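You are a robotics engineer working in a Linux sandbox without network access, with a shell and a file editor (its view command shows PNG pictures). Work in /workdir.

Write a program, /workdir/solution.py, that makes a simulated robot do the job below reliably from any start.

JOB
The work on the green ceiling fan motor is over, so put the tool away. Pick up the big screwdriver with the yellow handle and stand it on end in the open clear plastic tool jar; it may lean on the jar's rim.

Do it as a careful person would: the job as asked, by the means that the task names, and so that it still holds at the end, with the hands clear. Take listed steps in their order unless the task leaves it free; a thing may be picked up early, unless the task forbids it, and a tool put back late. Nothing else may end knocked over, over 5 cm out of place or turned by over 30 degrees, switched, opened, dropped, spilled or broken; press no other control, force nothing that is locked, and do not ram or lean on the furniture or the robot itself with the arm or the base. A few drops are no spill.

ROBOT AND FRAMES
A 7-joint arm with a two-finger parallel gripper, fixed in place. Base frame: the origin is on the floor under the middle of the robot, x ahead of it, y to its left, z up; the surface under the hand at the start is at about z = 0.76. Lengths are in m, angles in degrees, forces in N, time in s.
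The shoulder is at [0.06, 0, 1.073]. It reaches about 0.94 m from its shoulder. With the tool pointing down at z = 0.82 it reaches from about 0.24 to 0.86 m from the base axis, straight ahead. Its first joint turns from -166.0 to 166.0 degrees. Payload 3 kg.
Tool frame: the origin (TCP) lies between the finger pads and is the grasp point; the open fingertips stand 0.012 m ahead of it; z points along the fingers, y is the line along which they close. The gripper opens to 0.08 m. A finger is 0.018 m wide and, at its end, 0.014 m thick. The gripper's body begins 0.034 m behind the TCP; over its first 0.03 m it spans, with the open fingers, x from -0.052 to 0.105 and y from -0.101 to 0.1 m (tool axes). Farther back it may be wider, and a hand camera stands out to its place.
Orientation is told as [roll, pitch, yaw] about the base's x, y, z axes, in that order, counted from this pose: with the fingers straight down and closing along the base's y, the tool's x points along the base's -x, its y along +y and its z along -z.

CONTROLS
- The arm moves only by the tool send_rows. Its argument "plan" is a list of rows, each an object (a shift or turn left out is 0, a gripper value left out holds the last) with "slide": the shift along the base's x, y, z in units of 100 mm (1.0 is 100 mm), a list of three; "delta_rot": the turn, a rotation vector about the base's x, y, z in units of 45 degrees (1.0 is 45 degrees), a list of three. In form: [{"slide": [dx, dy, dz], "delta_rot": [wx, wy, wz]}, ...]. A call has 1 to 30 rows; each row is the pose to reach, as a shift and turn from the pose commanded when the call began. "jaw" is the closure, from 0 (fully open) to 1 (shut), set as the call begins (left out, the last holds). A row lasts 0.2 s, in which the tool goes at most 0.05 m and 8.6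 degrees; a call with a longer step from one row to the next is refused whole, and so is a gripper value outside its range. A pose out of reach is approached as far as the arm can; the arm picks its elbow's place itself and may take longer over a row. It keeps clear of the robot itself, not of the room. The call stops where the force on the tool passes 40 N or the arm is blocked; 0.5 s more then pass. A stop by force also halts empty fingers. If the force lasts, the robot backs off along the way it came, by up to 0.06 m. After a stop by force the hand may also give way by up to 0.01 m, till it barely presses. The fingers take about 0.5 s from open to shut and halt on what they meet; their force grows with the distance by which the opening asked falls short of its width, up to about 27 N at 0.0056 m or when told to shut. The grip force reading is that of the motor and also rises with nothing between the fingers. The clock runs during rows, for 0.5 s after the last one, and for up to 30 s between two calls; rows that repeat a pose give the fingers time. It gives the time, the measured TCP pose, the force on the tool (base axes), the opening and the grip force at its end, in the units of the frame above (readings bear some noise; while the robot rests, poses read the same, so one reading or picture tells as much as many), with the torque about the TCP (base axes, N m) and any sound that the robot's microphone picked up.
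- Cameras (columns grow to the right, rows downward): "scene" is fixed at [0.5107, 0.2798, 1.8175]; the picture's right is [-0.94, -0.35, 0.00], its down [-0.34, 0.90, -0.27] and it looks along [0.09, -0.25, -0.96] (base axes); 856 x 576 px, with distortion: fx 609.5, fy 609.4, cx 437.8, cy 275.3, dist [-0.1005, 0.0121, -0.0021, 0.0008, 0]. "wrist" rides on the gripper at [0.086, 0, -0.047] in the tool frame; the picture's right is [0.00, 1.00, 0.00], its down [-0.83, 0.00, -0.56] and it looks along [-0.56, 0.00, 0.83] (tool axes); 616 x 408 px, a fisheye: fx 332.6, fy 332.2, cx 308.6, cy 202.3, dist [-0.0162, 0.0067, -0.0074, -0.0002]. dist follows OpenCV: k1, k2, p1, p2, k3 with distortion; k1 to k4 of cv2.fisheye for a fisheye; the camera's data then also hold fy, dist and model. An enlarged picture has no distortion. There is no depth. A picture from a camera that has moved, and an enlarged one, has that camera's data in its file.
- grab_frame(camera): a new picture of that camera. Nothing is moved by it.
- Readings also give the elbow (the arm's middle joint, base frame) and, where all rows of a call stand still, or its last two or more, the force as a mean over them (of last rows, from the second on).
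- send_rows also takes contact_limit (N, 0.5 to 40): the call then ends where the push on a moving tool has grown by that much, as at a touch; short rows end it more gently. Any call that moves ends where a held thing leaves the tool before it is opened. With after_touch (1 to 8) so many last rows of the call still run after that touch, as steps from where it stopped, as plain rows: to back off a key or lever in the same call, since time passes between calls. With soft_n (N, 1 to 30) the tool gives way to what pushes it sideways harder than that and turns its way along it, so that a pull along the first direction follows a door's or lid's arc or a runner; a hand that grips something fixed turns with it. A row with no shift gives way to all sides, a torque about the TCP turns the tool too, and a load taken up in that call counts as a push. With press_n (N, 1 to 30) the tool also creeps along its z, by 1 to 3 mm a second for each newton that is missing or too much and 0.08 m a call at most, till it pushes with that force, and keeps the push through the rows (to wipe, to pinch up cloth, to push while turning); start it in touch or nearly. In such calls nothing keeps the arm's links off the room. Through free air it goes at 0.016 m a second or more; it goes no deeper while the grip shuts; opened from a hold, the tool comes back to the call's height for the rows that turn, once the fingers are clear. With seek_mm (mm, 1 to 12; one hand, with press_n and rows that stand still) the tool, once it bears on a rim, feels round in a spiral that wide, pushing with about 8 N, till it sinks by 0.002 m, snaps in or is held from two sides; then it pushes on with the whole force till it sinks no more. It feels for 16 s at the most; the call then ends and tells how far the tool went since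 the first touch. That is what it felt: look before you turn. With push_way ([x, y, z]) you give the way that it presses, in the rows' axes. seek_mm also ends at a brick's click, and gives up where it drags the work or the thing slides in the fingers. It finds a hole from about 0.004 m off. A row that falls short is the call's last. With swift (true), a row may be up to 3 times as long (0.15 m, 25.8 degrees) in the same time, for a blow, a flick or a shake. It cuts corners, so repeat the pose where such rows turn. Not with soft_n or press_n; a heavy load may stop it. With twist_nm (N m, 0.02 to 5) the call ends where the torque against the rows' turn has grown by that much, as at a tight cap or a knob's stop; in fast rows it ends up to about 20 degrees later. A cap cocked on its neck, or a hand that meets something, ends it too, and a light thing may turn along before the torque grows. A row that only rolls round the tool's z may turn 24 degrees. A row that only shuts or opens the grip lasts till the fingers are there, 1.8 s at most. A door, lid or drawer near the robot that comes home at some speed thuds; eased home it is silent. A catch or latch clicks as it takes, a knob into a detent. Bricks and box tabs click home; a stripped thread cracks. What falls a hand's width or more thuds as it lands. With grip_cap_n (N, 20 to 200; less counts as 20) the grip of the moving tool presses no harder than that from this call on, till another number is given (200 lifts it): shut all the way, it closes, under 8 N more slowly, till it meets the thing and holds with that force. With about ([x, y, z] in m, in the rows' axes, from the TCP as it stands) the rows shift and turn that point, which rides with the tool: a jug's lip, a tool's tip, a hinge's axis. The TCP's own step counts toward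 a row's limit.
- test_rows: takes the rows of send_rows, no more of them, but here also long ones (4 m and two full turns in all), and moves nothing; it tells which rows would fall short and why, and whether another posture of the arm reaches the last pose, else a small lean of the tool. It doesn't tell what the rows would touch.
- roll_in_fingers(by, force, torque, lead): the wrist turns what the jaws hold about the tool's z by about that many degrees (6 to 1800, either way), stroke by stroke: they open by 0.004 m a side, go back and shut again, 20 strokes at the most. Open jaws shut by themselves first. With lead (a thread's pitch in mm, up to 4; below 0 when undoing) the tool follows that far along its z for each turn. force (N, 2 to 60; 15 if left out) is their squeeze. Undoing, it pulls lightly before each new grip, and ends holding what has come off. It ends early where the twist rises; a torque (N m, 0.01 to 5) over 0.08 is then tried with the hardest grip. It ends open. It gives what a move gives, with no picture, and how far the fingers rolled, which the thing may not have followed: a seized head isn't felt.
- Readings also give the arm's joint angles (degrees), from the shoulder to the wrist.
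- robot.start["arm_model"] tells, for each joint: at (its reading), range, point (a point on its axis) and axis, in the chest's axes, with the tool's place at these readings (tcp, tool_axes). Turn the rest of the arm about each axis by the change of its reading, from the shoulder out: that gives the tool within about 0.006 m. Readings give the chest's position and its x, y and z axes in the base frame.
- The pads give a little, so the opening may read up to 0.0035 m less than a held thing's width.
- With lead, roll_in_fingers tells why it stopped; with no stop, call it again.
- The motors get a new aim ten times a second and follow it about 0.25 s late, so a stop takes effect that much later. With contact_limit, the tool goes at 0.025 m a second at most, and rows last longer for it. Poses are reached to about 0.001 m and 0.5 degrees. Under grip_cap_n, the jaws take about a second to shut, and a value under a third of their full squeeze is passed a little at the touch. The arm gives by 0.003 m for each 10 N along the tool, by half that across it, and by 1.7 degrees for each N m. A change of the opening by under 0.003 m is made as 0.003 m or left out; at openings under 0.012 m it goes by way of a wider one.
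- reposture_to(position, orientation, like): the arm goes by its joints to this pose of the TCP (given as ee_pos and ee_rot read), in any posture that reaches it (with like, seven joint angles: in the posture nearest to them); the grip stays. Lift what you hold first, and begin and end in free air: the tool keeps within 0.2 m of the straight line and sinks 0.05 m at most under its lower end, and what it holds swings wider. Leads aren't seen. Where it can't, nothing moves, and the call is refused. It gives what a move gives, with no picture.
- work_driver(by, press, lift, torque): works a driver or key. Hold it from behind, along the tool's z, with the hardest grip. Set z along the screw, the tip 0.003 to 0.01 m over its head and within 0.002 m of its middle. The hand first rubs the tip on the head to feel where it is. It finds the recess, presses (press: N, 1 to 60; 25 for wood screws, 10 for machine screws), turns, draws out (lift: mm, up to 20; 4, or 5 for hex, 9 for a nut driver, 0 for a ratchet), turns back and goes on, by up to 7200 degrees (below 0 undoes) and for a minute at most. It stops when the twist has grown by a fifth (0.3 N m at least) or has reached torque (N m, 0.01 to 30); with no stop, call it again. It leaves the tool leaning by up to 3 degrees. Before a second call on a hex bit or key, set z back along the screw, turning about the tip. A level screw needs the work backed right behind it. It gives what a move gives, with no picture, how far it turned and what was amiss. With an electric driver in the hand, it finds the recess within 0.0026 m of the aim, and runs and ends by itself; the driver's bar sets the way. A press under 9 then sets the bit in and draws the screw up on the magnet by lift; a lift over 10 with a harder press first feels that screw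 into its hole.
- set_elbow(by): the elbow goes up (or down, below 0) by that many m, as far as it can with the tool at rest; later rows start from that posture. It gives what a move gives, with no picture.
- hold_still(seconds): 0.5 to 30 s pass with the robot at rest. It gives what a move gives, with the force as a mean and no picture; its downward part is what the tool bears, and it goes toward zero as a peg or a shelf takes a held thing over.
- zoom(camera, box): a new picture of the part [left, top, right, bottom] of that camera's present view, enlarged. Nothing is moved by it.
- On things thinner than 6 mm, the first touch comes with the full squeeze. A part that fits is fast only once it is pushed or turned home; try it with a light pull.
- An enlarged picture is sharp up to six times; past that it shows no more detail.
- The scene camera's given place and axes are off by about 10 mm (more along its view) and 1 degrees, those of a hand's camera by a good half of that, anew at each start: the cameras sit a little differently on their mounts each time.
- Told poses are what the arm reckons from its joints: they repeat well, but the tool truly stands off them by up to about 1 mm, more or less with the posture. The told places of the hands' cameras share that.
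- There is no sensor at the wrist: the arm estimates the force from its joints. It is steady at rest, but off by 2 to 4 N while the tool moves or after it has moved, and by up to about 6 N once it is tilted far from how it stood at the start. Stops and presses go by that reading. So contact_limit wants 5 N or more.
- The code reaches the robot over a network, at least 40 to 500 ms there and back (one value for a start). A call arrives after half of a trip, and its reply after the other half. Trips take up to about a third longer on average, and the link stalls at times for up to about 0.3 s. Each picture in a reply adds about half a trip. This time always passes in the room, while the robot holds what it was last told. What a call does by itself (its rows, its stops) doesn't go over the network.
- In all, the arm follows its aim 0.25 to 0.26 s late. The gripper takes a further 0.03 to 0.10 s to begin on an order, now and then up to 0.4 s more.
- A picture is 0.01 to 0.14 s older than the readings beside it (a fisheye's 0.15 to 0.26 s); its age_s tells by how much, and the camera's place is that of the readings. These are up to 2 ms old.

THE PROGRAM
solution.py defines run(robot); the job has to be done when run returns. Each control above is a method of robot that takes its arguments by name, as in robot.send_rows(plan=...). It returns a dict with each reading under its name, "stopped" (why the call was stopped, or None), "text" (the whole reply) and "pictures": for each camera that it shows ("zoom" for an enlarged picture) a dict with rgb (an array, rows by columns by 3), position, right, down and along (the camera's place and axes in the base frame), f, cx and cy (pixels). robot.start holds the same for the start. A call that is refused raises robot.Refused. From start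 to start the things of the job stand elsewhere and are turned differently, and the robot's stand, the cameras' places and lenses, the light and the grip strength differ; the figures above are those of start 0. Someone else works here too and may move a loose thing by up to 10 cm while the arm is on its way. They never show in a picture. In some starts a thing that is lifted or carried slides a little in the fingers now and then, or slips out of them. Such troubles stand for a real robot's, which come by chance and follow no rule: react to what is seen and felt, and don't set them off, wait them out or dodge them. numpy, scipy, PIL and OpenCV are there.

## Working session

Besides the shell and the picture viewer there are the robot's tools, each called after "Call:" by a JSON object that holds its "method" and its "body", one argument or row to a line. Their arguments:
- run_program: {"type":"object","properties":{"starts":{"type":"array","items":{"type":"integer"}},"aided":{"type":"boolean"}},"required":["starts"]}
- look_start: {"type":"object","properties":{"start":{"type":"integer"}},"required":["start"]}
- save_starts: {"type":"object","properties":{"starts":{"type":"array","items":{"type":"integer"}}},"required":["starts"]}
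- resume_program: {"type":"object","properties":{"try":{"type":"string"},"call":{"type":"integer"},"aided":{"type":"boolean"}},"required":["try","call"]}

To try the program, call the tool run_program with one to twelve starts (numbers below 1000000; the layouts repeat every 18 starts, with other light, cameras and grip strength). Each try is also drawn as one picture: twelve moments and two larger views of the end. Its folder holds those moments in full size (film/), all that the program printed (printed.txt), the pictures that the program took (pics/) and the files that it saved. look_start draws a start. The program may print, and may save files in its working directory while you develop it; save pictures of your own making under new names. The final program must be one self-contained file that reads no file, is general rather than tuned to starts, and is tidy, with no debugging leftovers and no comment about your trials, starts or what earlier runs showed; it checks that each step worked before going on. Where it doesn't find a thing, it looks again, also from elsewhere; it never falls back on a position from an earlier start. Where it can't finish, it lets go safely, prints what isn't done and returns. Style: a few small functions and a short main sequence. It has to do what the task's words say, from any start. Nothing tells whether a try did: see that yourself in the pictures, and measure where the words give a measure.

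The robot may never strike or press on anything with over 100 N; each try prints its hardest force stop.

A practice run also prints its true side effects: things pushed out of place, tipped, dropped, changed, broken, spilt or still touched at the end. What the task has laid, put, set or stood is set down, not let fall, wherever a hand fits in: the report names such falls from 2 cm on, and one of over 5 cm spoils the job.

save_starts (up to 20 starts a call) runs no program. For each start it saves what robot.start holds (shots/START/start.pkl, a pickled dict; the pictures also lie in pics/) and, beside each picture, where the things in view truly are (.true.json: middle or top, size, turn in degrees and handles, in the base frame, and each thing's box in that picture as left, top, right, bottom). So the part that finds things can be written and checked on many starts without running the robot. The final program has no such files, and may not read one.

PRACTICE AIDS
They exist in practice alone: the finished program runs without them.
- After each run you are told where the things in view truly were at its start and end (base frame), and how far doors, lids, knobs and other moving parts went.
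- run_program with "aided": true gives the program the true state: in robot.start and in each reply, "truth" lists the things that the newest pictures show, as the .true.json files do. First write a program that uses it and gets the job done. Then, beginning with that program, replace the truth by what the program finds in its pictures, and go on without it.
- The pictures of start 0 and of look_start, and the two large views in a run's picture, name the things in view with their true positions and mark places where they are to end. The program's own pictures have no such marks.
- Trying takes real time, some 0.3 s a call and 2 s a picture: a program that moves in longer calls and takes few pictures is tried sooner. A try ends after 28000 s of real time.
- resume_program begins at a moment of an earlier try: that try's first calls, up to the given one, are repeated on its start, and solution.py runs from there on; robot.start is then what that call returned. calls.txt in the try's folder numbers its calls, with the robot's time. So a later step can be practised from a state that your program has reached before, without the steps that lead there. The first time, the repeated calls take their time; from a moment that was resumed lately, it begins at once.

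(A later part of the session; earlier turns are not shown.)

Call:
{"method": "run_program", "body": {
  "starts": [131,134,141,142,120,123]
}}

```text
start 131: the program ran to its end; ended at 728 s after 459 calls; force stops 0; side effects: big screwdriver was dropped, not set down; picture: runs/028_start131/film.png
truly, at the start (base frame, m): yellow screwdriver middle [0.543, 0.331, 0.772], turned -176.0 degrees; plastic jar middle [0.815, 0.067, 0.85], turned -90.0 degrees
truly, at the end (base frame, m): yellow screwdriver middle [0.546, 0.305, 0.772], turned 121.0 degrees; plastic jar middle [0.815, 0.067, 0.85], turned -90.0 degrees; small screwdriver middle [0.792, 0.248, 0.765], turned 64.0 degrees; green screwdriver middle [0.824, 0.069, 0.814], turned 103.0 degrees; cover screw middle [0.892, 0.308, 0.801], turned -90.0 degrees; big spanner middle [0.796, 0.148, 0.766], turned -177.0 degrees; centre punch middle [0.81, 0.065, 0.802], turned 104.0 degrees; small spanner middle [0.831, 0.185, 0.762], turned 138.0 degrees; brown wire middle [0.885, 0.416, 0.828]; blue pliers middle [0.671, 0.072, 0.766], turned -159.0 degrees; yellow wire middle [0.893, 0.417, 0.828]; blue pliers handle middle [0.686, 0.06, 0.766], turned to 0.0 degrees (shut 0.0, open 32.0); old bearing middle [0.781, 0.075, 0.769], turned -90.0 degrees; ring spanner middle [0.884, 0.191, 0.767], turned -62.0 degrees; hex screw middle [0.897, 0.282, 0.764], turned 145.0 degrees; wire connector middle [0.785, 0.045, 0.772], turned -90.0 degrees
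truly, parts that move: blue pliers handle turns from 0 (shut) to 32 (open) degrees: 0 at the start, 0 to 0 on the way, 0 at the end; green motor shaft turns from 0 (shut) to 360 (open) degrees: -0 at the start, -0 to -0 on the way, -0 at the end; red pliers handle turns from 0 (shut) to 32 (open) degrees: -0 at the start, -0 to -0 on the way, -0 at the end
DROP t 1.23 d 0.152 h 0.21 -> (array([-0.35,  0.37]), 313)
DROP t 0.60 d 0.296 h 0.13 -> (array([-0.39,  0.12]), 19)
DROP t 1.53 d 0.125 h 0.20 -> (array([-0.23,  0.34]), 294)
DROP t 1.39 d 0.137 h 0.20 -> (array([-0.37,  0.29]), 320)
Setback: a move was cut short (out of reach)
Setback: a move was cut short (out of reach)
Setback: a move was cut short (out of reach)
Setback: a move was cut short (out of reach)
Setback: a move was cut short (out of reach)
Setback: a move was cut short (out of reach)
Setback: a move was cut short (out of reach)
Setback: a move was cut short (out of reach)
Setback: a move was cut short (out of reach)
Setback: a move was cut short (out of reach)
Not done: the screwdriver does not stand in the jar.

start 134: the program ran to its end; ended at 242 s after 176 calls; force stops 1, the hardest at 40 N; side effects: none; picture: runs/028_start134/film.png
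truly, at the start (base frame, m): yellow screwdriver middle [0.535, 0.47, 0.772], turned 170.0 degrees; plastic jar middle [0.815, 0.067, 0.85], turned -90.0 degrees
truly, at the end (base frame, m): yellow screwdriver middle [0.914, 0.274, 0.786], turned 39.0 degrees; plastic jar middle [0.815, 0.067, 0.85], turned -90.0 degrees
truly, parts that move: blue pliers handle turns from 0 (shut) to 32 (open) degrees: 0 at the start, 0 to 0 on the way, -0 at the end; green motor shaft turns from 0 (shut) to 360 (open) degrees: -0 at the start, -1.2 to -0 on the way, -1.2 at the end; red pliers handle turns from 0 (shut) to 32 (open) degrees: -0 at the start, -0 to -0 on the way, -0 at the end
DROP t 1.07 d 0.166 h 0.20 -> (array([-0.05,  0.11]), 116)
DROP t 2.15 d 0.071 h 0.20 -> (array([0.01, 0.13]), 38)
Setback: the screwdriver is out of reach
Setback: the screwdriver is out of reach
Setback: the screwdriver is out of reach
Not done: the screwdriver does not stand in the jar.

start 141: the program ran to its end; ended at 757 s after 510 calls; force stops 0; side effects: none; picture: runs/028_start141/film.png
truly, at the start (base frame, m): yellow screwdriver middle [0.552, 0.399, 0.772], turned -53.0 degrees; plastic jar middle [0.815, 0.067, 0.85], turned -90.0 degrees
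truly, at the end (base frame, m): yellow screwdriver middle [0.543, 0.304, 0.772], turned 121.0 degrees; plastic jar middle [0.815, 0.067, 0.85], turned -90.0 degrees; green screwdriver middle [0.824, 0.069, 0.814], turned 103.0 degrees; small screwdriver middle [0.792, 0.248, 0.765], turned 64.0 degrees; centre punch middle [0.81, 0.065, 0.802], turned 104.0 degrees; cover screw middle [0.892, 0.308, 0.801], turned -90.0 degrees; big spanner middle [0.796, 0.147, 0.766], turned -177.0 degrees; small spanner middle [0.831, 0.185, 0.762], turned 138.0 degrees; brown wire middle [0.885, 0.416, 0.828]; ring spanner middle [0.884, 0.191, 0.767], turned -62.0 degrees; old bearing middle [0.781, 0.075, 0.769], turned -90.0 degrees; blue pliers middle [0.671, 0.072, 0.766], turned -159.0 degrees; cover screw middle [0.821, 0.437, 0.801], turned -90.0 degrees; blue pliers handle middle [0.686, 0.06, 0.766], turned to 0.0 degrees (shut 0.0, open 32.0); wire connector middle [0.785, 0.045, 0.772], turned -90.0 degrees; hex screw middle [0.897, 0.282, 0.764], turned 145.0 degrees
truly, parts that move: blue pliers handle turns from 0 (shut) to 32 (open) degrees: 0 at the start, 0 to 0 on the way, 0 at the end; green motor shaft turns from 0 (shut) to 360 (open) degrees: -0 at the start, -0 to -0 on the way, -0 at the end; red pliers handle turns from 0 (shut) to 32 (open) degrees: -0 at the start, -0 to -0 on the way, -0 at the end
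DROP t 0.96 d 0.184 h 0.20 -> (array([-0.33,  0.39]), 308)
DROP t 1.29 d 0.147 h 0.20 -> (array([-0.3 ,  0.38]), 314)
DROP t 0.50 d 0.328 h 0.11 -> (array([-0.38,  0.05]), 54)
DROP t 0.75 d 0.249 h 0.16 -> (array([-0.42,  0.27]), 347)
Setback: the jar has been moved
Setback: the jar has been moved
Setback: the jar has been moved
Setback: the jar has been moved
Setback: the jar has been moved
Setback: the jar has been moved
Setback: the jar has been moved
Setback: the jar has been moved
Setback: the jar has been moved
Setback: the jar has been moved
Not done: the screwdriver does not stand in the jar.

start 142: the program ran to its end; ended at 382 s after 248 calls; force stops 0; side effects: big screwdriver was dropped, not set down; picture: runs/028_start142/film.png
truly, at the start (base frame, m): yellow screwdriver middle [0.529, 0.334, 0.772], turned 180.0 degrees; plastic jar middle [0.815, 0.017, 0.85], turned -90.0 degrees; pry bar middle [0.558, -0.087, 0.767], turned -162.0 degrees
truly, at the end (base frame, m): yellow screwdriver middle [0.821, 0.013, 0.875], turned 69.0 degrees; plastic jar middle [0.815, 0.017, 0.85], turned -90.0 degrees; cover screw middle [0.892, 0.258, 0.801], turned -90.0 degrees; small screwdriver middle [0.792, 0.198, 0.765], turned 64.0 degrees; green screwdriver middle [0.825, 0.019, 0.814], turned 103.0 degrees; brown wire middle [0.885, 0.366, 0.828]; yellow wire middle [0.893, 0.367, 0.828]; big spanner middle [0.796, 0.097, 0.766], turned -177.0 degrees; cover screw middle [0.821, 0.387, 0.801], turned -90.0 degrees; small spanner middle [0.831, 0.135, 0.762], turned 138.0 degrees; centre punch middle [0.81, 0.015, 0.802], turned 104.0 degrees; ring spanner middle [0.884, 0.141, 0.767], turned -62.0 degrees; green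 wire middle [0.929, 0.376, 0.831]; green motor shaft middle [0.893, 0.342, 0.794], turned to -0.0 degrees (shut 0.0, open 360.0); green fan motor middle [0.893, 0.342, 0.79], turned -90.0 degrees; hex screw middle [0.897, 0.232, 0.764], turned 145.0 degrees
truly, parts that move: blue pliers handle turns from 0 (shut) to 32 (open) degrees: 0 at the start, 0 to 0 on the way, 0 at the end; green motor shaft turns from 0 (shut) to 360 (open) degrees: -0 at the start, -0 to -0 on the way, -0 at the end; red pliers handle turns from 0 (shut) to 32 (open) degrees: -0 at the start, -0 to -0 on the way, -0 at the end
DROP t 1.01 d 0.172 h 0.20 -> (array([-0.22,  0.49]), 291)
DROP t 1.71 d 0.110 h 0.21 -> (array([-0.07,  0.38]), 257)
DROP t 0.87 d 0.215 h 0.18 -> (array([-0.34,  0.3 ]), 314)
DROP t 1.84 d 0.098 h 0.20 -> (array([-0.27,  0.31]), 323)
The screwdriver stands in the jar.

start 120: the program ran to its end; ended at 872 s after 517 calls; force stops 0; side effects: none; picture: runs/028_start120/film.png
truly, at the start (base frame, m): yellow screwdriver middle [0.617, 0.369, 0.772], turned -92.0 degrees; plastic jar middle [0.815, 0.067, 0.85], turned -90.0 degrees
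truly, at the end (base frame, m): yellow screwdriver middle [0.543, 0.303, 0.772], turned 121.0 degrees; plastic jar middle [0.815, 0.067, 0.85], turned -90.0 degrees; small screwdriver middle [0.792, 0.248, 0.765], turned 64.0 degrees; green screwdriver middle [0.824, 0.069, 0.814], turned 103.0 degrees; cover screw middle [0.892, 0.308, 0.801], turned -90.0 degrees; centre punch middle [0.81, 0.065, 0.802], turned 104.0 degrees; big spanner middle [0.796, 0.147, 0.766], turned -177.0 degrees; small spanner middle [0.831, 0.185, 0.762], turned 138.0 degrees; blue pliers middle [0.671, 0.072, 0.766], turned -159.0 degrees; cover screw middle [0.821, 0.437, 0.801], turned -90.0 degrees; old bearing middle [0.781, 0.075, 0.769], turned -90.0 degrees; ring spanner middle [0.884, 0.191, 0.767], turned -62.0 degrees; blue pliers handle middle [0.686, 0.06, 0.766], turned to 0.0 degrees (shut 0.0, open 32.0); hex screw middle [0.897, 0.282, 0.764], turned 145.0 degrees; wire connector middle [0.785, 0.045, 0.772], turned -90.0 degrees; green motor shaft middle [0.893, 0.392, 0.794], turned to -0.0 degrees (shut 0.0, open 360.0)
truly, parts that move: blue pliers handle turns from 0 (shut) to 32 (open) degrees: 0 at the start, 0 to 0 on the way, 0 at the end; green motor shaft turns from 0 (shut) to 360 (open) degrees: -0 at the start, -0 to -0 on the way, -0 at the end; red pliers handle turns from 0 (shut) to 32 (open) degrees: -0 at the start, -0 to -0 on the way, -0 at the end
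DROP t 1.09 d 0.164 h 0.20 -> (array([-0.44,  0.26]), 322)
DROP t 1.10 d 0.163 h 0.20 -> (array([-0.39,  0.32]), 326)
DROP t 0.74 d 0.252 h 0.15 -> (array([-0.45,  0.35]), 330)
DROP t 1.08 d 0.165 h 0.20 -> (array([-0.37,  0.33]), 316)
Setback: the jar has been moved
Setback: the jar has been moved
Setback: the jar has been moved
Setback: the jar has been moved
Setback: the jar has been moved
Setback: the jar has been moved
Setback: the jar has been moved
Setback: the jar has been moved
Setback: the jar has been moved
Setback: the jar has been moved
Not done: the screwdriver does not stand in the jar.

start 123: the program ran to its end; ended at 872 s after 517 calls; force stops 0; side effects: big screwdriver was dropped, not set down; picture: runs/028_start123/film.png
truly, at the start (base frame, m): yellow screwdriver middle [0.552, 0.399, 0.772], turned -53.0 degrees; plastic jar middle [0.815, 0.067, 0.85], turned -90.0 degrees
truly, at the end (base frame, m): yellow screwdriver middle [0.544, 0.303, 0.772], turned 121.0 degrees; plastic jar middle [0.815, 0.067, 0.85], turned -90.0 degrees; small screwdriver middle [0.792, 0.248, 0.765], turned 64.0 degrees; green screwdriver middle [0.824, 0.069, 0.814], turned 103.0 degrees; cover screw middle [0.892, 0.308, 0.801], turned -90.0 degrees; big spanner middle [0.796, 0.147, 0.766], turned -177.0 degrees; brown wire middle [0.885, 0.416, 0.828]; centre punch middle [0.81, 0.065, 0.802], turned 104.0 degrees; small spanner middle [0.831, 0.185, 0.762], turned 138.0 degrees; cover screw middle [0.821, 0.437, 0.801], turned -90.0 degrees; yellow wire middle [0.893, 0.417, 0.828]; blue pliers middle [0.671, 0.072, 0.766], turned -158.0 degrees; ring spanner middle [0.884, 0.191, 0.767], turned -62.0 degrees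; old bearing middle [0.781, 0.075, 0.769], turned -90.0 degrees; blue pliers handle middle [0.686, 0.06, 0.766], turned to 0.0 degrees (shut 0.0, open 32.0); green motor shaft middle [0.893, 0.392, 0.794], turned to -0.0 degrees (shut 0.0, open 360.0)
truly, parts that move: blue pliers handle turns from 0 (shut) to 32 (open) degrees: 0 at the start, 0 to 0 on the way, 0 at the end; green motor shaft turns from 0 (shut) to 360 (open) degrees: -0 at the start, -0 to -0 on the way, -0 at the end; red pliers handle turns from 0 (shut) to 32 (open) degrees: -0 at the start, -0 to -0 on the way, -0 at the end
DROP t 1.39 d 0.138 h 0.20 -> (array([-0.39,  0.35]), 320)
DROP t 1.04 d 0.169 h 0.20 -> (array([-0.08,  0.26]), 200)
DROP t 2.26 d 0.062 h 0.20 -> (array([-0.27, -0.09]), 84)
DROP t 1.72 d 0.108 h 0.20 -> (array([-0.23,  0.33]), 308)
Setback: the jar has been moved
Setback: the jar has been moved
Setback: the jar has been moved
Setback: the jar has been moved
Setback: the jar has been moved
Setback: the jar has been moved
Setback: the jar has been moved
Setback: the jar has been moved
Setback: the jar has been moved
Setback: the jar has been moved
Not done: the screwdriver does not stand in the jar.
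```

```bash
cd /workdir && cat dev/work.py
```

```text
"""Stand the yellow screwdriver, tip down, in the clear plastic jar.

The hand lays the screwdriver handy on the open table, takes it near the butt and raises it about
its tip. From the side of the jar it lowers it until the tip rests on a free part of the floor.
"""
import cv2
import numpy as np
from scipy.optimize import least_squares, minimize
from scipy.spatial.transform import Rotation

UP = np.array([0.0, 0.0, 1.0])
SHOULDER = np.array([0.06, 0.0, 0.0])
LEVEL_TOOL = np.array([[0.0, 0, 1], [0, -1, 0], [1, 0, 0]])
TABLE = 0.76
TRAVEL_HEIGHT = TABLE + 0.25
CARRY_GAP = 0.035

LENGTH = 0.245
HANDLE_RADIUS = 0.0124
SHAFT_RADIUS = 0.0035
# The handle's radius (second row) along its length, from the butt on (first row).
PROFILE = np.array([[0, 0.006, 0.011, 0.070, 0.078, 0.083, 0.090, 0.096, 0.100],
                    [0.0075, 0.0115, 0.0125, 0.0121, 0.0088, 0.0098, 0.0122, 0.0115, 0.007]])

JAR_FLOOR = TABLE + 0.004
RIM = TABLE + 0.18
RIM_RADIUS = 0.052
CROWDED = 0.23  # Other tools lie about this far round the jar.

# A grip is (distance from the butt, slant, roll of the hand). The slant is the angle by which the
# tip is turned from the tool's -x toward its z; at 180 the tip points to the camera's side.
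STANDING_GRIP = (0.027, 16, 0)
SHIFTING_GRIPS = [(from_butt, slant, roll) for from_butt in (0.068, 0.088, 0.04, 0.13, 0.17)
                  for roll in (0, 10, -10) for slant in (0, 180, 196, -20)]
ATTEMPTS = 30


class Setback(Exception):
    """A step did not work out."""


class Impasse(Setback):
    """A setback that trying again is unlikely to mend."""


LOG = open('log.txt', 'w'); np.set_printoptions(suppress=True, linewidth=200)  # DEV
def log(*a): print(*[np.round(x, 4) if isinstance(x, (np.ndarray, float)) else x for x in a], file=LOG, flush=True)  # DEV
def heading(degrees):
    return np.array([np.cos(np.radians(degrees)), np.sin(np.radians(degrees)), 0.0])


def bearing(point):
    return np.degrees(np.arctan2(point[1], point[0] - SHOULDER[0]))


def nearest_turn(angle, to):
    return to + (angle - to + 180) % 360 - 180


def at_height(point, z):
    return np.array([point[0], point[1], z])


def apart(one, other):
    return np.hypot(one[0] - other[0], one[1] - other[1])


# Arm. A pose is [x, y, z, azimuth, roll, dip]: the fingers point to the azimuth, dip below the
# level (90 is straight down), and the hand is rolled about the level line along that azimuth.

def tool_axes(pose):
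    return Rotation.from_euler("ZXY", pose[3:], degrees=True).as_matrix() @ LEVEL_TOOL


def shifted(pose, by):
    return np.r_[pose[:3] + by, pose[3:]]


class Arm:
    def __init__(self, robot):
        self.robot = robot
        self.reading = robot.start
        self.pose = self.measured()
        self.held = None

    def measured(self):
        turn = Rotation.from_euler("xyz", self.reading["ee_rot"], degrees=True).as_matrix()
        turn = turn @ np.diag([-1.0, 1, -1]) @ LEVEL_TOOL.T
        pose = np.r_[self.reading["ee_pos"], Rotation.from_matrix(turn).as_euler("ZXY", degrees=True)]
        pose[3] = nearest_turn(pose[3], 180 + bearing(pose) - self.reading["joint angles"][6])
        return pose

    def rows(self, poses):
        plan, last = [], np.zeros(3)
        for pose in poses:
            turn = Rotation.from_matrix(tool_axes(pose) @ tool_axes(self.pose).T).as_rotvec(degrees=True)
            if np.linalg.norm(turn - last) > 180:
                turn *= 1 - 360 / np.linalg.norm(turn)
            last = turn
            plan.append({"slide": (10 * (pose[:3] - self.pose[:3])).tolist(), "delta_rot": (turn / 45).tolist()})
        return plan

    def path(self, goals, step, turn):
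        poses = [self.pose]
        for goal in goals:
            way = goal - poses[-1]
            count = max(np.linalg.norm(way[:3]) / step, np.linalg.norm(way[3:]) / turn)
            poses += list(np.linspace(poses[-1], goal, int(count) + 2)[1:])
        return poses[1:]

    def reaches(self, *goals):
        return "fall short" not in self.robot.test_rows(plan=self.rows(self.path(goals, 0.2, 45)))["text"]

    def go(self, *goals, step=0.035, **guard):
        """Move straight from goal to goal; returns why the arm stopped early, or None."""
        poses = self.path(goals, step, 6.5)
        for first in range(0, len(poses), 24):
            part = poses[first:first + 24]
            self.reading = self.robot.send_rows(plan=self.rows(part + part[-1:]), **guard)
            now = self.measured()
            short = np.linalg.norm(now[:3] - part[-1][:3]) > 0.006 or np.abs(now - part[-1]).max() > 3
            log('go', self.reading['time'], part[-1], (now-part[-1]), 'w', self.reading['width'], 'F', self.reading['contact_force'], 'q', self.reading['joint angles'], self.reading['stopped'])
            if self.reading["stopped"] or short:
                self.pose = now
                return self.reading["stopped"] or "out of reach"
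            self.pose = part[-1]
        return None

    def move(self, *goals, **options):
        why = self.go(*goals, **options)
        if why:
            raise Setback(f"a move was cut short ({why})")

    def rise(self):
        if self.pose[2] < TRAVEL_HEIGHT - 0.01:
            self.move(shifted(self.pose, (TRAVEL_HEIGHT - self.pose[2]) * UP))

    def jaws(self, width):
        self.reading = self.robot.send_rows(plan=[{}], jaw=1 - width / 0.08)
        log('jaws', self.reading['time'], width, self.reading['width'], self.reading['grasp_force'])

    def holds(self):
        return 0.002 < self.reading["width"] < 0.03 and self.reading["grasp_force"] > 5


# Cameras

def axes(pic):
    return np.array([pic["right"], pic["down"], pic["along"]], float)


def project(pic, points):
    x, y, z = np.moveaxis((points - pic["position"]) @ axes(pic).T, -1, 0)
    k = pic.get("dist")
    if pic.get("model") == "fisheye":
        r = np.hypot(x, y) + 1e-12
        t = np.arctan2(r, z)
        scale = t * np.polyval([*k[::-1], 1], t * t) / r
        u, v = x * scale, y * scale
    else:
        u, v = x / np.maximum(z, 1e-6), y / np.maximum(z, 1e-6)
        if k is not None:
            r2 = u * u + v * v
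            radial = np.polyval([k[4], k[1], k[0], 1], np.minimum(r2, 2))
            u, v = (u * radial + 2 * k[2] * u * v + k[3] * (r2 + 2 * u * u),
                    v * radial + 2 * k[3] * u * v + k[2] * (r2 + 2 * v * v))
    return np.stack([pic["cx"] + pic["f"] * u, pic["cy"] + pic.get("fy", pic["f"]) * v], -1)


def rays(pic, pixels):
    pixels = np.ascontiguousarray(pixels, float).reshape(-1, 1, 2)
    lens = np.array([[pic["f"], 0, pic["cx"]], [0, pic.get("fy", pic["f"]), pic["cy"]], [0, 0, 1]])
    model = cv2.fisheye if pic.get("model") == "fisheye" else cv2
    flat = model.undistortPoints(pixels, lens, np.array(pic.get("dist", np.zeros(4)), float))[:, 0]
    way = np.c_[flat, np.ones(len(flat))] @ axes(pic)
    return way / np.linalg.norm(way, axis=1, keepdims=True)


def on_level(pic, pixels, z):
    way = rays(pic, pixels)
    return pic["position"] + way * (z - pic["position"][2]) / way[:, 2:]


def plan_view(pic, centre, half, step, z):
    """The picture redrawn as a map of the level z, and the place of each of the map's cells."""
    ticks = np.arange(-half, half + step / 2, step)
    x, y = np.meshgrid(centre[0] + ticks, centre[1] + ticks)
    points = np.dstack([x, y, np.full_like(x, z)])
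    return cv2.remap(pic["rgb"], np.float32(project(pic, points)), None, cv2.INTER_LINEAR), points


def log_grey(rgb):
    return np.log(rgb.mean(axis=2, dtype=np.float32) + 10)


def blur(image, sigma):
    return cv2.GaussianBlur(np.float32(image), (0, 0), sigma)


def disc(width):
    return cv2.getStructuringElement(cv2.MORPH_ELLIPSE, (int(width) | 1,) * 2)


def ground_matches(one, other, step=0.002, reach=14):
    """Pairs of pixels that show the same patch of the table in both pictures."""
    centre = on_level(one, [one["cx"], one["cy"] - 60], TABLE)[0]
    (a, points), (b, _) = (plan_view(pic, centre, 0.36, step, TABLE) for pic in (one, other))
    seen = a.any(axis=2) & b.any(axis=2)
    a, b = (blur(log_grey(rgb), 1) - blur(log_grey(rgb), 5) for rgb in (a, b))
    peak = lambda low, top, high: (low - high) / (2 * (low - 2 * top + high) - 1e-9)
    pairs = []
    for row in range(2 * reach, len(a) - 2 * reach, 16):
        for col in range(2 * reach, len(a) - 2 * reach, 16):
            patch, window = (np.s_[row - n:row + n + 1, col - n:col + n + 1] for n in (reach, 2 * reach))
            if seen[patch].all():
                match = cv2.matchTemplate(b[window], a[patch], cv2.TM_CCOEFF_NORMED)
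                _, best, _, (x, y) = cv2.minMaxLoc(match)
                if best > 0.55 and 0 < x < 2 * reach and 0 < y < 2 * reach:
                    shift = [x - reach + peak(*match[y, x - 1:x + 2]), y - reach + peak(*match[y - 1:y + 2, x]), 0]
                    place = points[row, col]
                    pairs.append([project(one, place), project(other, place + step * np.array(shift))])
    return np.array(pairs)


class Eye:
    """The cameras. The hand camera's seat is corrected so that its views of the table agree."""

    def __init__(self, robot):
        self.robot = robot
        self.seat = np.zeros(6)
        self.views = [robot.start["pictures"]["wrist"]]
        self.matches = []
        self.between_fingers = project(self.views[0], np.array(robot.start["ee_pos"]))

    @staticmethod
    def reseated(pic, seat):
        right, down, along = Rotation.from_rotvec(seat[3:]).as_matrix() @ axes(pic)
        return {**pic, "position": pic["position"] + seat[:3] @ axes(pic), "right": right, "down": down, "along": along}

    def disagreement(self, seat):
        gaps = [project(self.reseated(other, seat), on_level(self.reseated(one, seat), pairs[:, 0], TABLE))
                - pairs[:, 1] for one, other, pairs in self.matches]
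        return np.concatenate([np.arcsinh(gap.ravel() / 0.5) for gap in gaps] + [seat / np.repeat([0.001, 0.003], 3)])

    def learn(self, pic):
        for view in self.views:
            pairs = ground_matches(self.reseated(pic, self.seat), self.reseated(view, self.seat))
            if len(pairs) >= 15:
                self.matches.append((pic, view, pairs))
        self.views.append(pic)
        self.seat = least_squares(self.disagreement, self.seat, x_scale=0.005).x
        log('seat', self.seat, [len(m[2]) for m in self.matches], np.median(abs(self.disagreement(self.seat))))

    def look(self, learn=False):
        pic = self.robot.grab_frame(camera="wrist")["pictures"]["wrist"]
        if learn and len(self.views) < 6:
            self.learn(pic)
        return self.reseated(pic, self.seat)

    def close_up(self, pixel, half):
        pixel = np.clip(pixel, half, np.array(self.views[0]["rgb"].shape[1::-1]) - half)
        box = [int(v) for v in (*(pixel - half), *(pixel + half))]
        return self.reseated(self.robot.zoom(camera="wrist", box=box)["pictures"]["zoom"], self.seat)

    def overview(self):
        return self.robot.grab_frame(camera="scene")["pictures"]["scene"]


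# Finding the screwdriver

def yellow(rgb):
    hsv = cv2.cvtColor(cv2.GaussianBlur(rgb, (0, 0), 0.6), cv2.COLOR_RGB2HSV)
    return cv2.morphologyEx(cv2.inRange(hsv, (12, 110, 40), (33, 255, 255)), cv2.MORPH_CLOSE, np.ones((3, 3), np.uint8))


def yellow_outlines(pic):
    mask = yellow(pic["rgb"])
    outlines = [c[:, 0] for c in cv2.findContours(mask, cv2.RETR_EXTERNAL, cv2.CHAIN_APPROX_NONE)[0]]
    inner = [c[((c > 1) & (c < np.array(mask.shape[::-1]) - 2)).all(axis=1)] for c in outlines]
    return [c[::1 + len(c) // 150].copy() for c in inner if len(c) > 40]


def outline_misfit(pic, sight, butt, axis):
    """By how many mm each line of sight passes outside a handle at this place."""
    offset = pic["position"] - butt
    slant = sight @ axis
    depth = (slant * (offset @ axis) - sight @ offset) / np.maximum(1 - slant ** 2, 1e-3)
    nearest = np.clip(offset @ axis + depth * slant, 0, PROFILE[0, -1])
    depth = nearest * slant - sight @ offset
    points = offset + (depth[:, None] + np.linspace(-0.04, 0.04, 81))[..., None] * sight[:, None]
    along = points @ axis
    across = np.linalg.norm(points - along[..., None] * axis, axis=2)
    beyond = np.maximum(-along, along - PROFILE[0, -1])
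    return 1000 * np.maximum(across - np.interp(along, *PROFILE), beyond).min(axis=1)


def shaft_contrast(pic, butt, yaw):
    """How clearly a thin bar runs on from the handle."""
    along, across = np.meshgrid(np.linspace(0.11, 0.21, 50), [-0.008, 0, 0.008])
    grey, best = log_grey(pic["rgb"]), 0
    for way in yaw + np.linspace(-3, 3, 13):
        points = butt + along[..., None] * heading(way) + across[..., None] * heading(way + 90) - 0.002 * UP
        left, middle, right = cv2.remap(grey, np.float32(project(pic, points)), None, cv2.INTER_LINEAR)
        best = max(best, np.median(middle - np.maximum(left, right)), np.median(np.minimum(left, right) - middle))
    return best


def lying_screwdriver(pic):
    """The butt's place and the heading from butt to tip, or None."""
    z, found = TABLE + HANDLE_RADIUS, []
    for outline in yellow_outlines(pic):
        sight = rays(pic, outline)
        if sight[:, 2].max() > -0.25:
            continue
        middle, sides, angle = cv2.minAreaRect(np.float32(1000 * on_level(pic, outline, z)[:, :2]))
        if not (80 < max(sides) < 140 and 15 < min(sides) < 45):
            continue
        misfit = lambda v: outline_misfit(pic, sight, at_height(v, z), heading(v[2])) - np.clip(v[3], -2, 2)
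        for yaw in angle + 90 * (sides[1] > sides[0]) + np.array([0, 180]):
            guess = [*(np.array(middle) / 1000 - 0.05 * heading(yaw)[:2]), yaw, 0.1]
            fit = least_squares(misfit, guess, loss="soft_l1", f_scale=0.7, x_scale="jac", max_nfev=40)
            error, butt = np.abs(fit.fun).mean(), at_height(fit.x, z)
            log('lying?', error, shaft_contrast(pic, butt, fit.x[2]), fit.x)
            doubt = error - 2 * shaft_contrast(pic, butt, fit.x[2])
            if doubt < 1.6 and error < 2.5:
                found.append((doubt, butt, fit.x[2]))
    return min(found, key=lambda f: f[0])[1:] if found else None


def held_axis(slant):
    return np.array([-np.cos(np.radians(slant)), 0, np.sin(np.radians(slant))])


def handle_evidence(rgb):
    """From 1 where a pixel is as warm as the handle to -1 where it is grey; glints count little."""
    warmth = blur(np.log((rgb[..., 0] + 20.0) / (rgb[..., 2] + 20.0)), 1.5)
    evidence = np.clip((warmth - np.median(warmth[warmth <= max(0.3, warmth.min())]) - 0.18) / 0.1, -1, 1)
    return np.float32(evidence * np.where(rgb.min(axis=2) > 235, 0.2, 1))


def held_handle(pic, pose, last_slant):
    """How the handle sits in the fingers: the butt's place in the tool frame and the slant, or None.

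    Seen end on, the outline says little of the slant; the last known one then prevails.
    """
    evidence, turn = handle_evidence(pic["rgb"]), tool_axes(pose)
< truncated lines 348-381 >
...y(rgb), 0.8), cv2.MORPH_TOPHAT, disc(0.026 / step))
        ridges = ridges + np.minimum(bright / 0.5, 1) / 3
    r = np.hypot(*np.mgrid[-0.07:0.0701:step, -0.07:0.0701:step])
    score = np.max([cv2.filter2D(ridges, -1, ring_kernel(r, RIM_RADIUS + d)) for d in (-0.002, 0, 0.002)], axis=0)
    coloured = np.ptp(rgb, axis=2) > 0.3 * rgb.max(axis=2)
    score -= 0.5 * cv2.filter2D(np.float32(coloured), -1, (r < 0.06) / (r < 0.06).sum())
    score[np.abs(points - at_height(centre, RIM)).max(axis=2) > half] = -1
    best = np.unravel_index(score.argmax(), score.shape)
    log('mouth', points[best], score[best])
    return points[best], score[best]


def free_spot(pic, jar, step=0.0005):
    """The emptiest place on the jar's floor, from the jar's middle."""
    rgb, points = plan_view(pic, jar, 0.07, step, JAR_FLOOR + 0.004)
    offsets = points - at_height(jar, JAR_FLOOR + 0.004)
    radius = np.linalg.norm(offsets, axis=2)
    floor = radius < RIM_RADIUS - 0.002
    shades = blur(np.log(rgb + 10.0), 1)
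    edges = np.linalg.norm(np.gradient(shades, axis=(0, 1)), axis=0).max(axis=2)
    tint = shades - shades.mean(axis=2, keepdims=True)
    odd = np.linalg.norm(tint - np.median(tint[floor], axis=0), axis=2)
    marks = np.clip(np.maximum(edges / np.median(edges[floor]) / 2, odd / 0.04) - 1, 0, 1) * floor
    things = cv2.morphologyEx(np.minimum(2 * blur(marks, 1.5), 1), cv2.MORPH_CLOSE, disc(0.01 / step))
    clutter = np.where(radius < 0.038, blur(things, 0.007 / step), np.inf)
    return offsets[np.unravel_index(clutter.argmin(), clutter.shape)]


def stands_in_jar(pic, jar, step=0.001):
    """Whether the handle shows over the rim, as wide as it must look at that height."""
    rgb, _ = plan_view(pic, jar, 0.085, step, RIM + 0.03)
    radius = step * cv2.distanceTransform(np.pad(yellow(rgb), 1), cv2.DIST_L2, 5).max()
    log('standing?', radius)
    return radius > 0.85 * HANDLE_RADIUS


# Poses

def open_place(jar):
    """The open part of the table before the jar, where the hand and the screwdriver turn freely."""
    return SHOULDER + 0.57 * heading(bearing(jar) + 27)


def approach(jar):
    """The azimuth that faces the jar from its left, the side on which the wrist lets the hand lie level."""
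    return 360 + bearing(jar) - 64


def facing(jar, distance, z, dip):
    return np.r_[at_height(jar, z) - distance * heading(approach(jar)), approach(jar), 0, dip]


def lookout(jar, dip):
    return np.r_[at_height(open_place(jar), TABLE + 0.42) - 0.06 * heading(bearing(jar)), approach(jar), 0, dip]


def lies_handy(butt, yaw, jar):
    """Whether the screwdriver lies on the open place with its butt toward the jar's side."""
    askew = nearest_turn(yaw + 180 - approach(jar), 0)
    return apart(butt + LENGTH / 2 * heading(yaw), open_place(jar)) < 0.05 and abs(askew) < 20


def grip_pose(butt, yaw, grip):
    from_butt, slant, roll = grip
    dip = (slant + 90) % 180
    point = butt + from_butt * heading(yaw) + (0.001 + 0.00013 * abs(dip - 90) + 0.0005 * abs(roll)) * UP
    return np.r_[point, nearest_turn(yaw + 180 * (slant < 90), bearing(point) + 225), roll, dip]


def above(pose):
    return np.r_[at_height(pose, TRAVEL_HEIGHT), pose[3:5], min(pose[5], 88)]


def clear_of_jar(pose, jar):
    """Whether the body of the hand, pointing down, passes beside the jar."""
    ahead, aside = (abs((jar - pose[:3] - 0.025 * heading(pose[3])) @ heading(pose[3] + a)) for a in (0, 90))
    return np.hypot(max(ahead - 0.095, 0), max(aside - 0.1, 0)) > RIM_RADIUS + 0.016


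def ends(held, turn):
    """The butt and the tip, from the TCP in the base's axes, with the hand turned so."""
    butt, slant = held
    return np.array([butt, butt + LENGTH * held_axis(slant)]) @ tool_axes(np.r_[0, 0, 0, turn]).T


def passes_jar(held, pose, jar):
    points = pose[:3] + np.linspace(*ends(held, pose[3:]), 12)
    return clear_of_jar(pose, jar) and min(apart(point, jar) for point in points) > RIM_RADIUS + 0.025


def hovering_pose(held, place, turn, gap):
    """The pose that holds the screwdriver's middle over a place, a gap above the table."""
    butt, tip = ends(held, turn)
    return np.r_[at_height(place - (butt + tip) / 2, TABLE + gap - min(butt[2] - HANDLE_RADIUS, tip[2])), turn]


def standing_pose(held, jar, tip, over):
    """The pose that puts the tip at a point, with the screwdriver leaning to pass through another."""
    azimuth = approach(jar)
    back = (over - tip) / np.linalg.norm(over - tip)
    roll = -np.degrees(np.arctan2(back @ heading(azimuth + 90), back[2]))
    turn = [azimuth, roll, held[1] + np.degrees(np.arcsin(back @ heading(azimuth)))]
    return np.r_[tip - ends(held, turn)[1], turn]


# Looking

def look_around(arm):
    """Yields where the arm stands, then at each of several places high over the table."""
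    yield
    for way in (bearing(arm.pose), 30, 0, 55, -30):
        arm.move(np.r_[SHOULDER + 0.48 * heading(way) + (TABLE + 0.5) * UP, 300 + way, 0, 60])
        yield


def spot_jar(arm, eye):
    for _ in look_around(arm):
        for look in (eye.overview, eye.look):
            jar, score = find_mouth(look(), SHOULDER + 0.7 * heading(0), 0.5, step=0.002)
            if score > 0.38:
                return jar
    raise Impasse("the jar was not found")


def see_jar(pic, jar):
    jar, score = find_mouth(pic, jar, 0.13, step=0.001)
    if score < 0.3:
        raise Setback("the jar is not where it was seen")
    return jar


def face_jar(arm, eye):
    """Bring the camera before the jar; returns its mouth's middle and whether the screwdriver is in it."""
    jar = spot_jar(arm, eye)
    arm.move(lookout(jar, 60), facing(jar, 0.2, RIM + 0.18, 40))
    pic = eye.look(learn=True)
    jar = see_jar(pic, jar)
    return jar, stands_in_jar(pic, jar)


def look_into_jar(arm, eye, jar):
    """Returns the mouth's middle as seen from straight above, and a free spot on the floor."""
    arm.move(facing(jar, 0.09, RIM + 0.1, 40))
    arm.move(facing(jar, 0.045, RIM + 0.1, 40), contact_limit=8)
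    pic = eye.look(learn=True)
    seen = see_jar(pic, jar)
    if apart(seen, jar) > 0.025:
        raise Setback("the jar has been moved")
    spot = free_spot(eye.close_up(project(pic, at_height(seen, JAR_FLOOR)), 70), seen)
    log('spot', spot)
    arm.move(facing(seen, 0.2, RIM + 0.16, 40), lookout(seen, 85))
    return seen, spot


def check_jar(eye, jar, partly_hidden=False):
    seen, score = find_mouth(eye.look(), jar, 0.13, step=0.001)
    log('jar moved', seen - jar, score)
    if apart(seen, jar) > 0.015 and (score > 0.42 or not partly_hidden):
        raise Setback("the jar has been moved")


# Handling the screwdriver

def find_screwdriver(arm, eye):
    for _ in look_around(arm):
        lying = lying_screwdriver(eye.look()) or lying_screwdriver(eye.overview())
        if lying:
            return lying
    raise Impasse("the screwdriver was not found")


def choose_grip(arm, lying, jar, tried):
    """The standing grip if the screwdriver lies handy, else an untried one away from the things by the jar."""
    tries = lambda grip: sum(apart(grip_pose(*lying, grip), place) < 0.012 for place in tried)
    crowding = lambda grip: max(CROWDED - apart(grip_pose(*lying, grip), jar), 0)
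    shifting = sorted((g for g in SHIFTING_GRIPS if tries(g) < 2), key=lambda g: (tries(g), crowding(g)))
    for grip in [STANDING_GRIP] if lies_handy(*lying, jar) else shifting:
        pose = grip_pose(*lying, grip)
        within_wrist_range = 55 < pose[3] - bearing(pose) < 378
        if within_wrist_range and clear_of_jar(pose, jar) and arm.reaches(above(pose), pose):
            log('grip', grip, pose)
            return grip
    raise Impasse("the screwdriver is out of reach")


def home_in(arm, eye, aim, grip, jar):
    """Go toward a grip pose in two stages, correcting it from new pictures; None if they disagree."""
    guard = {"contact_limit": 12} if apart(aim, open_place(jar)) > 0.15 else {}
    for high, slack in ((True, 0.025), (False, 0.01)):
        arm.move(above(aim) if high else shifted(aim, 0.08 * UP), **guard)
        lying = lying_screwdriver(eye.look(learn=high))
        if not lying:
            return None
        before, aim = aim, grip_pose(*lying, grip)
        if apart(aim, before) > slack or abs(aim[3] - before[3]) > 8:
            return None
    return aim


def grasp(arm, aim, grip):
    """Lower the fingers beside the screwdriver, as far as they go, and shut them; whether they have it alone."""
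    from_butt, slant, _ = grip
    width = 2 * (HANDLE_RADIUS if from_butt < PROFILE[0, -1] else SHAFT_RADIUS)
    arm.jaws(width + 0.02)
    arm.move(shifted(aim, 0.05 * UP))
    if arm.go(aim, step=0.005, contact_limit=8):
        arm.move(shifted(arm.pose, 0.001 * UP))
    if arm.pose[2] > aim[2] + 0.013:
        return False
    arm.jaws(0)
    below = (TABLE + HANDLE_RADIUS - arm.pose[2]) * UP @ tool_axes(arm.pose)
    arm.held = below - from_butt * held_axis(slant), slant
    if arm.holds() and -0.006 < arm.reading["width"] - width < 0.002:
        return True
    arm.jaws(max(width, arm.reading["width"]) + 0.01)
    return False


def check_hold(arm, eye):
    """Measure how the screwdriver sits in the fingers now; it must still be fit for standing up."""
    held = arm.holds() and held_handle(eye.close_up(eye.between_fingers, 80), arm.measured(), arm.held[1])
    if not held:
        raise Setback("the handle is not between the fingers")
    arm.held = butt, slant = held
    if not (0.011 < -butt @ held_axis(slant) < 0.038 and 7 < slant < 32):
        raise Setback("the screwdriver has slid in the fingers")
    return held


def carry(arm, jar, azimuth):
    """Take the screwdriver to the open place and turn it there, keeping it low."""
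    start, goal = arm.pose[3:], np.array([azimuth, 0, arm.pose[5]])
    butt, tip = ends(arm.held, goal)
    place = open_place(jar) - LENGTH / 2 * heading(approach(jar)) + (butt - tip) / 2
    hover = lambda turn, gap=CARRY_GAP: hovering_pose(arm.held, place, turn, gap)
    start = start + [np.clip(azimuth - start[0], -25, 25), 0, 0]
    free = all(passes_jar(arm.held, pose, jar) for pose in np.linspace(arm.pose, hover(start), 12)[1:])
    z = max(arm.pose[2], hover(arm.pose[3:], CARRY_GAP if free else RIM + 0.025 - TABLE)[2])
    across = [np.r_[pose[:2], z, pose[3:]] for pose in (arm.pose, hover(start))]
    count = int(np.linalg.norm(goal - start) / 24) + 2
    arm.move(*across, *map(hover, np.linspace(start, goal, count)), step=0.025)


def swing(arm, azimuth, dip):
    """Raise or lower the screwdriver about its tip, so that it never hangs by one end over a drop."""
    start, goal = arm.pose[3:], np.array([azimuth, 0, dip])
    pivot = arm.pose[:3] + ends(arm.held, start)[1]
    turns = np.linspace(start, goal, int(np.linalg.norm(goal - start) / 6) + 2)
    places = [pivot + np.subtract(*ends(arm.held, turn)) / 2 for turn in turns]
    arm.move(*(hovering_pose(arm.held, place, turn, 0.003) for place, turn in zip(places, turns)))


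def set_down(arm):
    """Lower the screwdriver until it rests, and let go."""
    arm.go(np.r_[at_height(arm.pose, TABLE + HANDLE_RADIUS), arm.pose[3:]], contact_limit=6)
    arm.jaws(0.05)


def lay_handy(arm, jar):
    slant = arm.held[1]
    azimuth = approach(jar) - 180 * (slant > 90)
    carry(arm, jar, azimuth)
    swing(arm, azimuth, min((slant + 90) % 180, 110))
    set_down(arm)


def pick_up(arm, eye, jar, tried):
    """End with the standing grip; the places at which it reaches for the screwdriver are added to tried."""
    for _ in range(8):
        lying = find_screwdriver(arm, eye)
        grip = choose_grip(arm, lying, jar, tried)
        tried.append(grip_pose(*lying, grip))
        aim = home_in(arm, eye, tried[-1], grip, jar)
        if aim is not None and grasp(arm, aim, grip):
            if grip == STANDING_GRIP:
                check_hold(arm, eye)
                return
            lay_handy(arm, jar)
            tried.clear()
        arm.rise()
        arm.jaws(0.08)
    raise Setback("there is no fit grip on the screwdriver")


def hold_over_jar(arm, eye, jar, spot):
    """Raise the screwdriver and bring its tip over the mouth. On the way it leans toward the open table."""
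    entry = jar + 0.025 * UP + 0.3 * spot
    back = at_height(open_place(jar) - jar, 0) / apart(open_place(jar), jar)
    leaning = lambda distance: standing_pose(arm.held, jar, entry + distance * back,
                                             entry + (distance + 0.27) * back + UP)
    swing(arm, approach(jar), arm.held[1] + 15)
    check_hold(arm, eye)
    arm.move(shifted(arm.pose, 0.03 * UP), leaning(0.17))
    check_jar(eye, jar)
    check_hold(arm, eye)
    arm.move(leaning(0.08), standing_pose(arm.held, jar, entry, entry + UP), step=0.025)


def stand_in_jar(arm, eye, jar, spot):
    """Lower the tip onto the spot, lean the handle toward the far side of the rim, and let go."""
    floor = at_height(jar + spot, JAR_FLOOR)
    for tip, over in ((jar + 0.5 * spot - 0.07 * UP, jar + 0.15 * UP), (floor + 0.03 * UP, jar - 0.2 * spot)):
        arm.move(standing_pose(check_hold(arm, eye), jar, tip, over), contact_limit=7)
    check_jar(eye, jar, partly_hidden=True)
    rest = standing_pose(check_hold(arm, eye), jar, floor, jar - 0.4 * spot)
    arm.move(shifted(rest, 0.013 * UP), contact_limit=7)
    arm.go(shifted(rest, -0.01 * UP), step=0.001, contact_limit=5)
    log('touch', arm.pose[2] - rest[2])
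    for width in (0.03, 0.042, 0.056, 0.08):
        arm.jaws(width)


def free_hand(arm, jar):
    """Bring the hand back into the open, empty; a screwdriver still in it is laid on the table."""
    if arm.holds() and arm.pose[2] > TABLE + 0.03:
        lay_handy(arm, jar)
    elif arm.pose[5] < 60 and apart(arm.pose, jar) < 0.12:
        arm.move(shifted(arm.pose, 0.02 * UP - 0.08 * heading(arm.pose[3])), step=0.01)
    elif arm.pose[2] < TABLE + 0.1:
        arm.jaws(0.05)
    arm.rise()
    arm.jaws(0.08)
    arm.move(lookout(jar, 60))


def run(robot):
    arm, eye = Arm(robot), Eye(robot)
    jar, tried, impasses = None, [], 0
    for attempt in range(ATTEMPTS + 1):
        try:
            if jar is not None:
                free_hand(arm, jar)
            jar, done = face_jar(arm, eye)
            if done:
                print("The screwdriver stands in the jar.")
                return
            if attempt < ATTEMPTS:
                jar, spot = look_into_jar(arm, eye, jar)
                pick_up(arm, eye, jar, tried)
                hold_over_jar(arm, eye, jar, spot)
                stand_in_jar(arm, eye, jar, spot)
        except (Setback, robot.Refused) as why:
            print("Setback:", why)
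            log("SETBACK", arm.reading['time'], why)
            impasses += isinstance(why, Impasse)
            if impasses == 3:
                break
    if arm.holds():
        set_down(arm)
        arm.go(shifted(arm.pose, 0.15 * UP))
    print("Not done: the screwdriver does not stand in the jar.")
```

```bash
cd /workdir && ls runs | tail -20 && cat dev/sum.sh dev/strip.py dev/droptest.py
```

```text
023_start128
024_start139
025_start133
026_start128
027_start120
027_start121
027_start123
027_start125
027_start131
027_start132
027_start134
027_start135
027_start141
027_start142
028_start120
028_start123
028_start131
028_start134
028_start141
028_start142
#!/bin/bash
# usage: sum.sh RUNNO  -> compact summary
for d in /workdir/runs/$1_*; do python3 - $d <<'P'
import sys,re,numpy as np
d=sys.argv[1]; t=open(d+'/log.txt').read()
H=[(float(v.split()[3]),float(b),float(f)) for v,b,f in re.findall(r'held \[(.*?)\] from butt (\S+) fill (\S+)',t)]
print(d.split('/')[-1],'grips',re.findall(r'grip \((.*?)\)',t),'spot',[' '.join(x.split()[:2]) for x in re.findall(r'spot \[(.*?)\]',t)],'touch',re.findall(r'touch (\S+)',t),'stand',[x[:6] for x in re.findall(r'standing\? (\S+)',t)])
print('   slant',[round(h[0],1) for h in H],'butt',[round(h[1]) for h in H],'fill>=',round(min([h[2] for h in H]+[1]),2),'jar',[(round(1000*np.linalg.norm(np.array(v.split(),float))),s[:4]) for v,s in re.findall(r'jar moved \[(.*?)\] (\S+)',t)])
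L=t.split('\n'); g=0
for i,l in enumerate(L):
    m=re.match(r'jaws (\S+) 0 ',l)
    if m: g=float(m.group(1))
    if l.startswith('SETBACK'): print('   ',l[:110],'| since grip %.1f'%(float(l.split()[1])-g),'|',[x for x in L[:i] if x.startswith('go')][-1][:130])
P
done
import re
out=[l for l in open('/workdir/dev/work.py') if not l.rstrip().endswith('# DEV') and not re.match(r'\s*log\(',l)]
open('/workdir/solution.py','w').write(''.join(out))
import sys
s=open('/workdir/dev/work.py').read()
hook='''
_hold=hold_over_jar; _n=[0]
def hold_over_jar(arm, eye, jar, spot):
    if _n[0]>=%s: return _hold(arm, eye, jar, spot)
    rng=np.random.default_rng(int(arm.robot.start["pictures"]["scene"]["rgb"].sum())+_n[0])
    entry = jar + 0.025 * UP + 0.3 * spot
    back = at_height(open_place(jar) - jar, 0) / apart(open_place(jar), jar)
    leaning = lambda distance: standing_pose(arm.held, jar, entry + distance * back, entry + (distance + 0.27) * back + UP)
    swing(arm, approach(jar), arm.held[1] + 15)
    check_hold(arm, eye)
    W=[shifted(arm.pose, 0.03 * UP), leaning(0.17), leaning(0.08), standing_pose(arm.held, jar, entry, entry + UP)]
    t=rng.uniform(*%s); k=int(t); goal=W[k]+(t-k)*(W[k+1]-W[k])
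    _n[0]+=1
    arm.move(*W[:k+1],goal)
    tip=goal[:3]+ends(arm.held,goal[3:])[1]
    arm.jaws(0.027); arm.jaws(0)
    free_hand(arm,jar)
    l=lying_screwdriver(eye.look()) or lying_screwdriver(eye.overview())
    print("DROP t %%.2f d %%.3f h %%.2f ->"%%(t,apart(tip,jar),tip[2]-TABLE), l and (np.round((l[0]-jar)[:2],2),round(l[1])))
    raise Setback("test drop")
''' % (sys.argv[1],sys.argv[2])
open('/workdir/solution.py','w').write(s.replace("ATTEMPTS = 30","ATTEMPTS = 14").replace('print("Setback:", why)','print("Setback:", str(why)[:50]) if "test" not in str(why) else 0')+hook)
```

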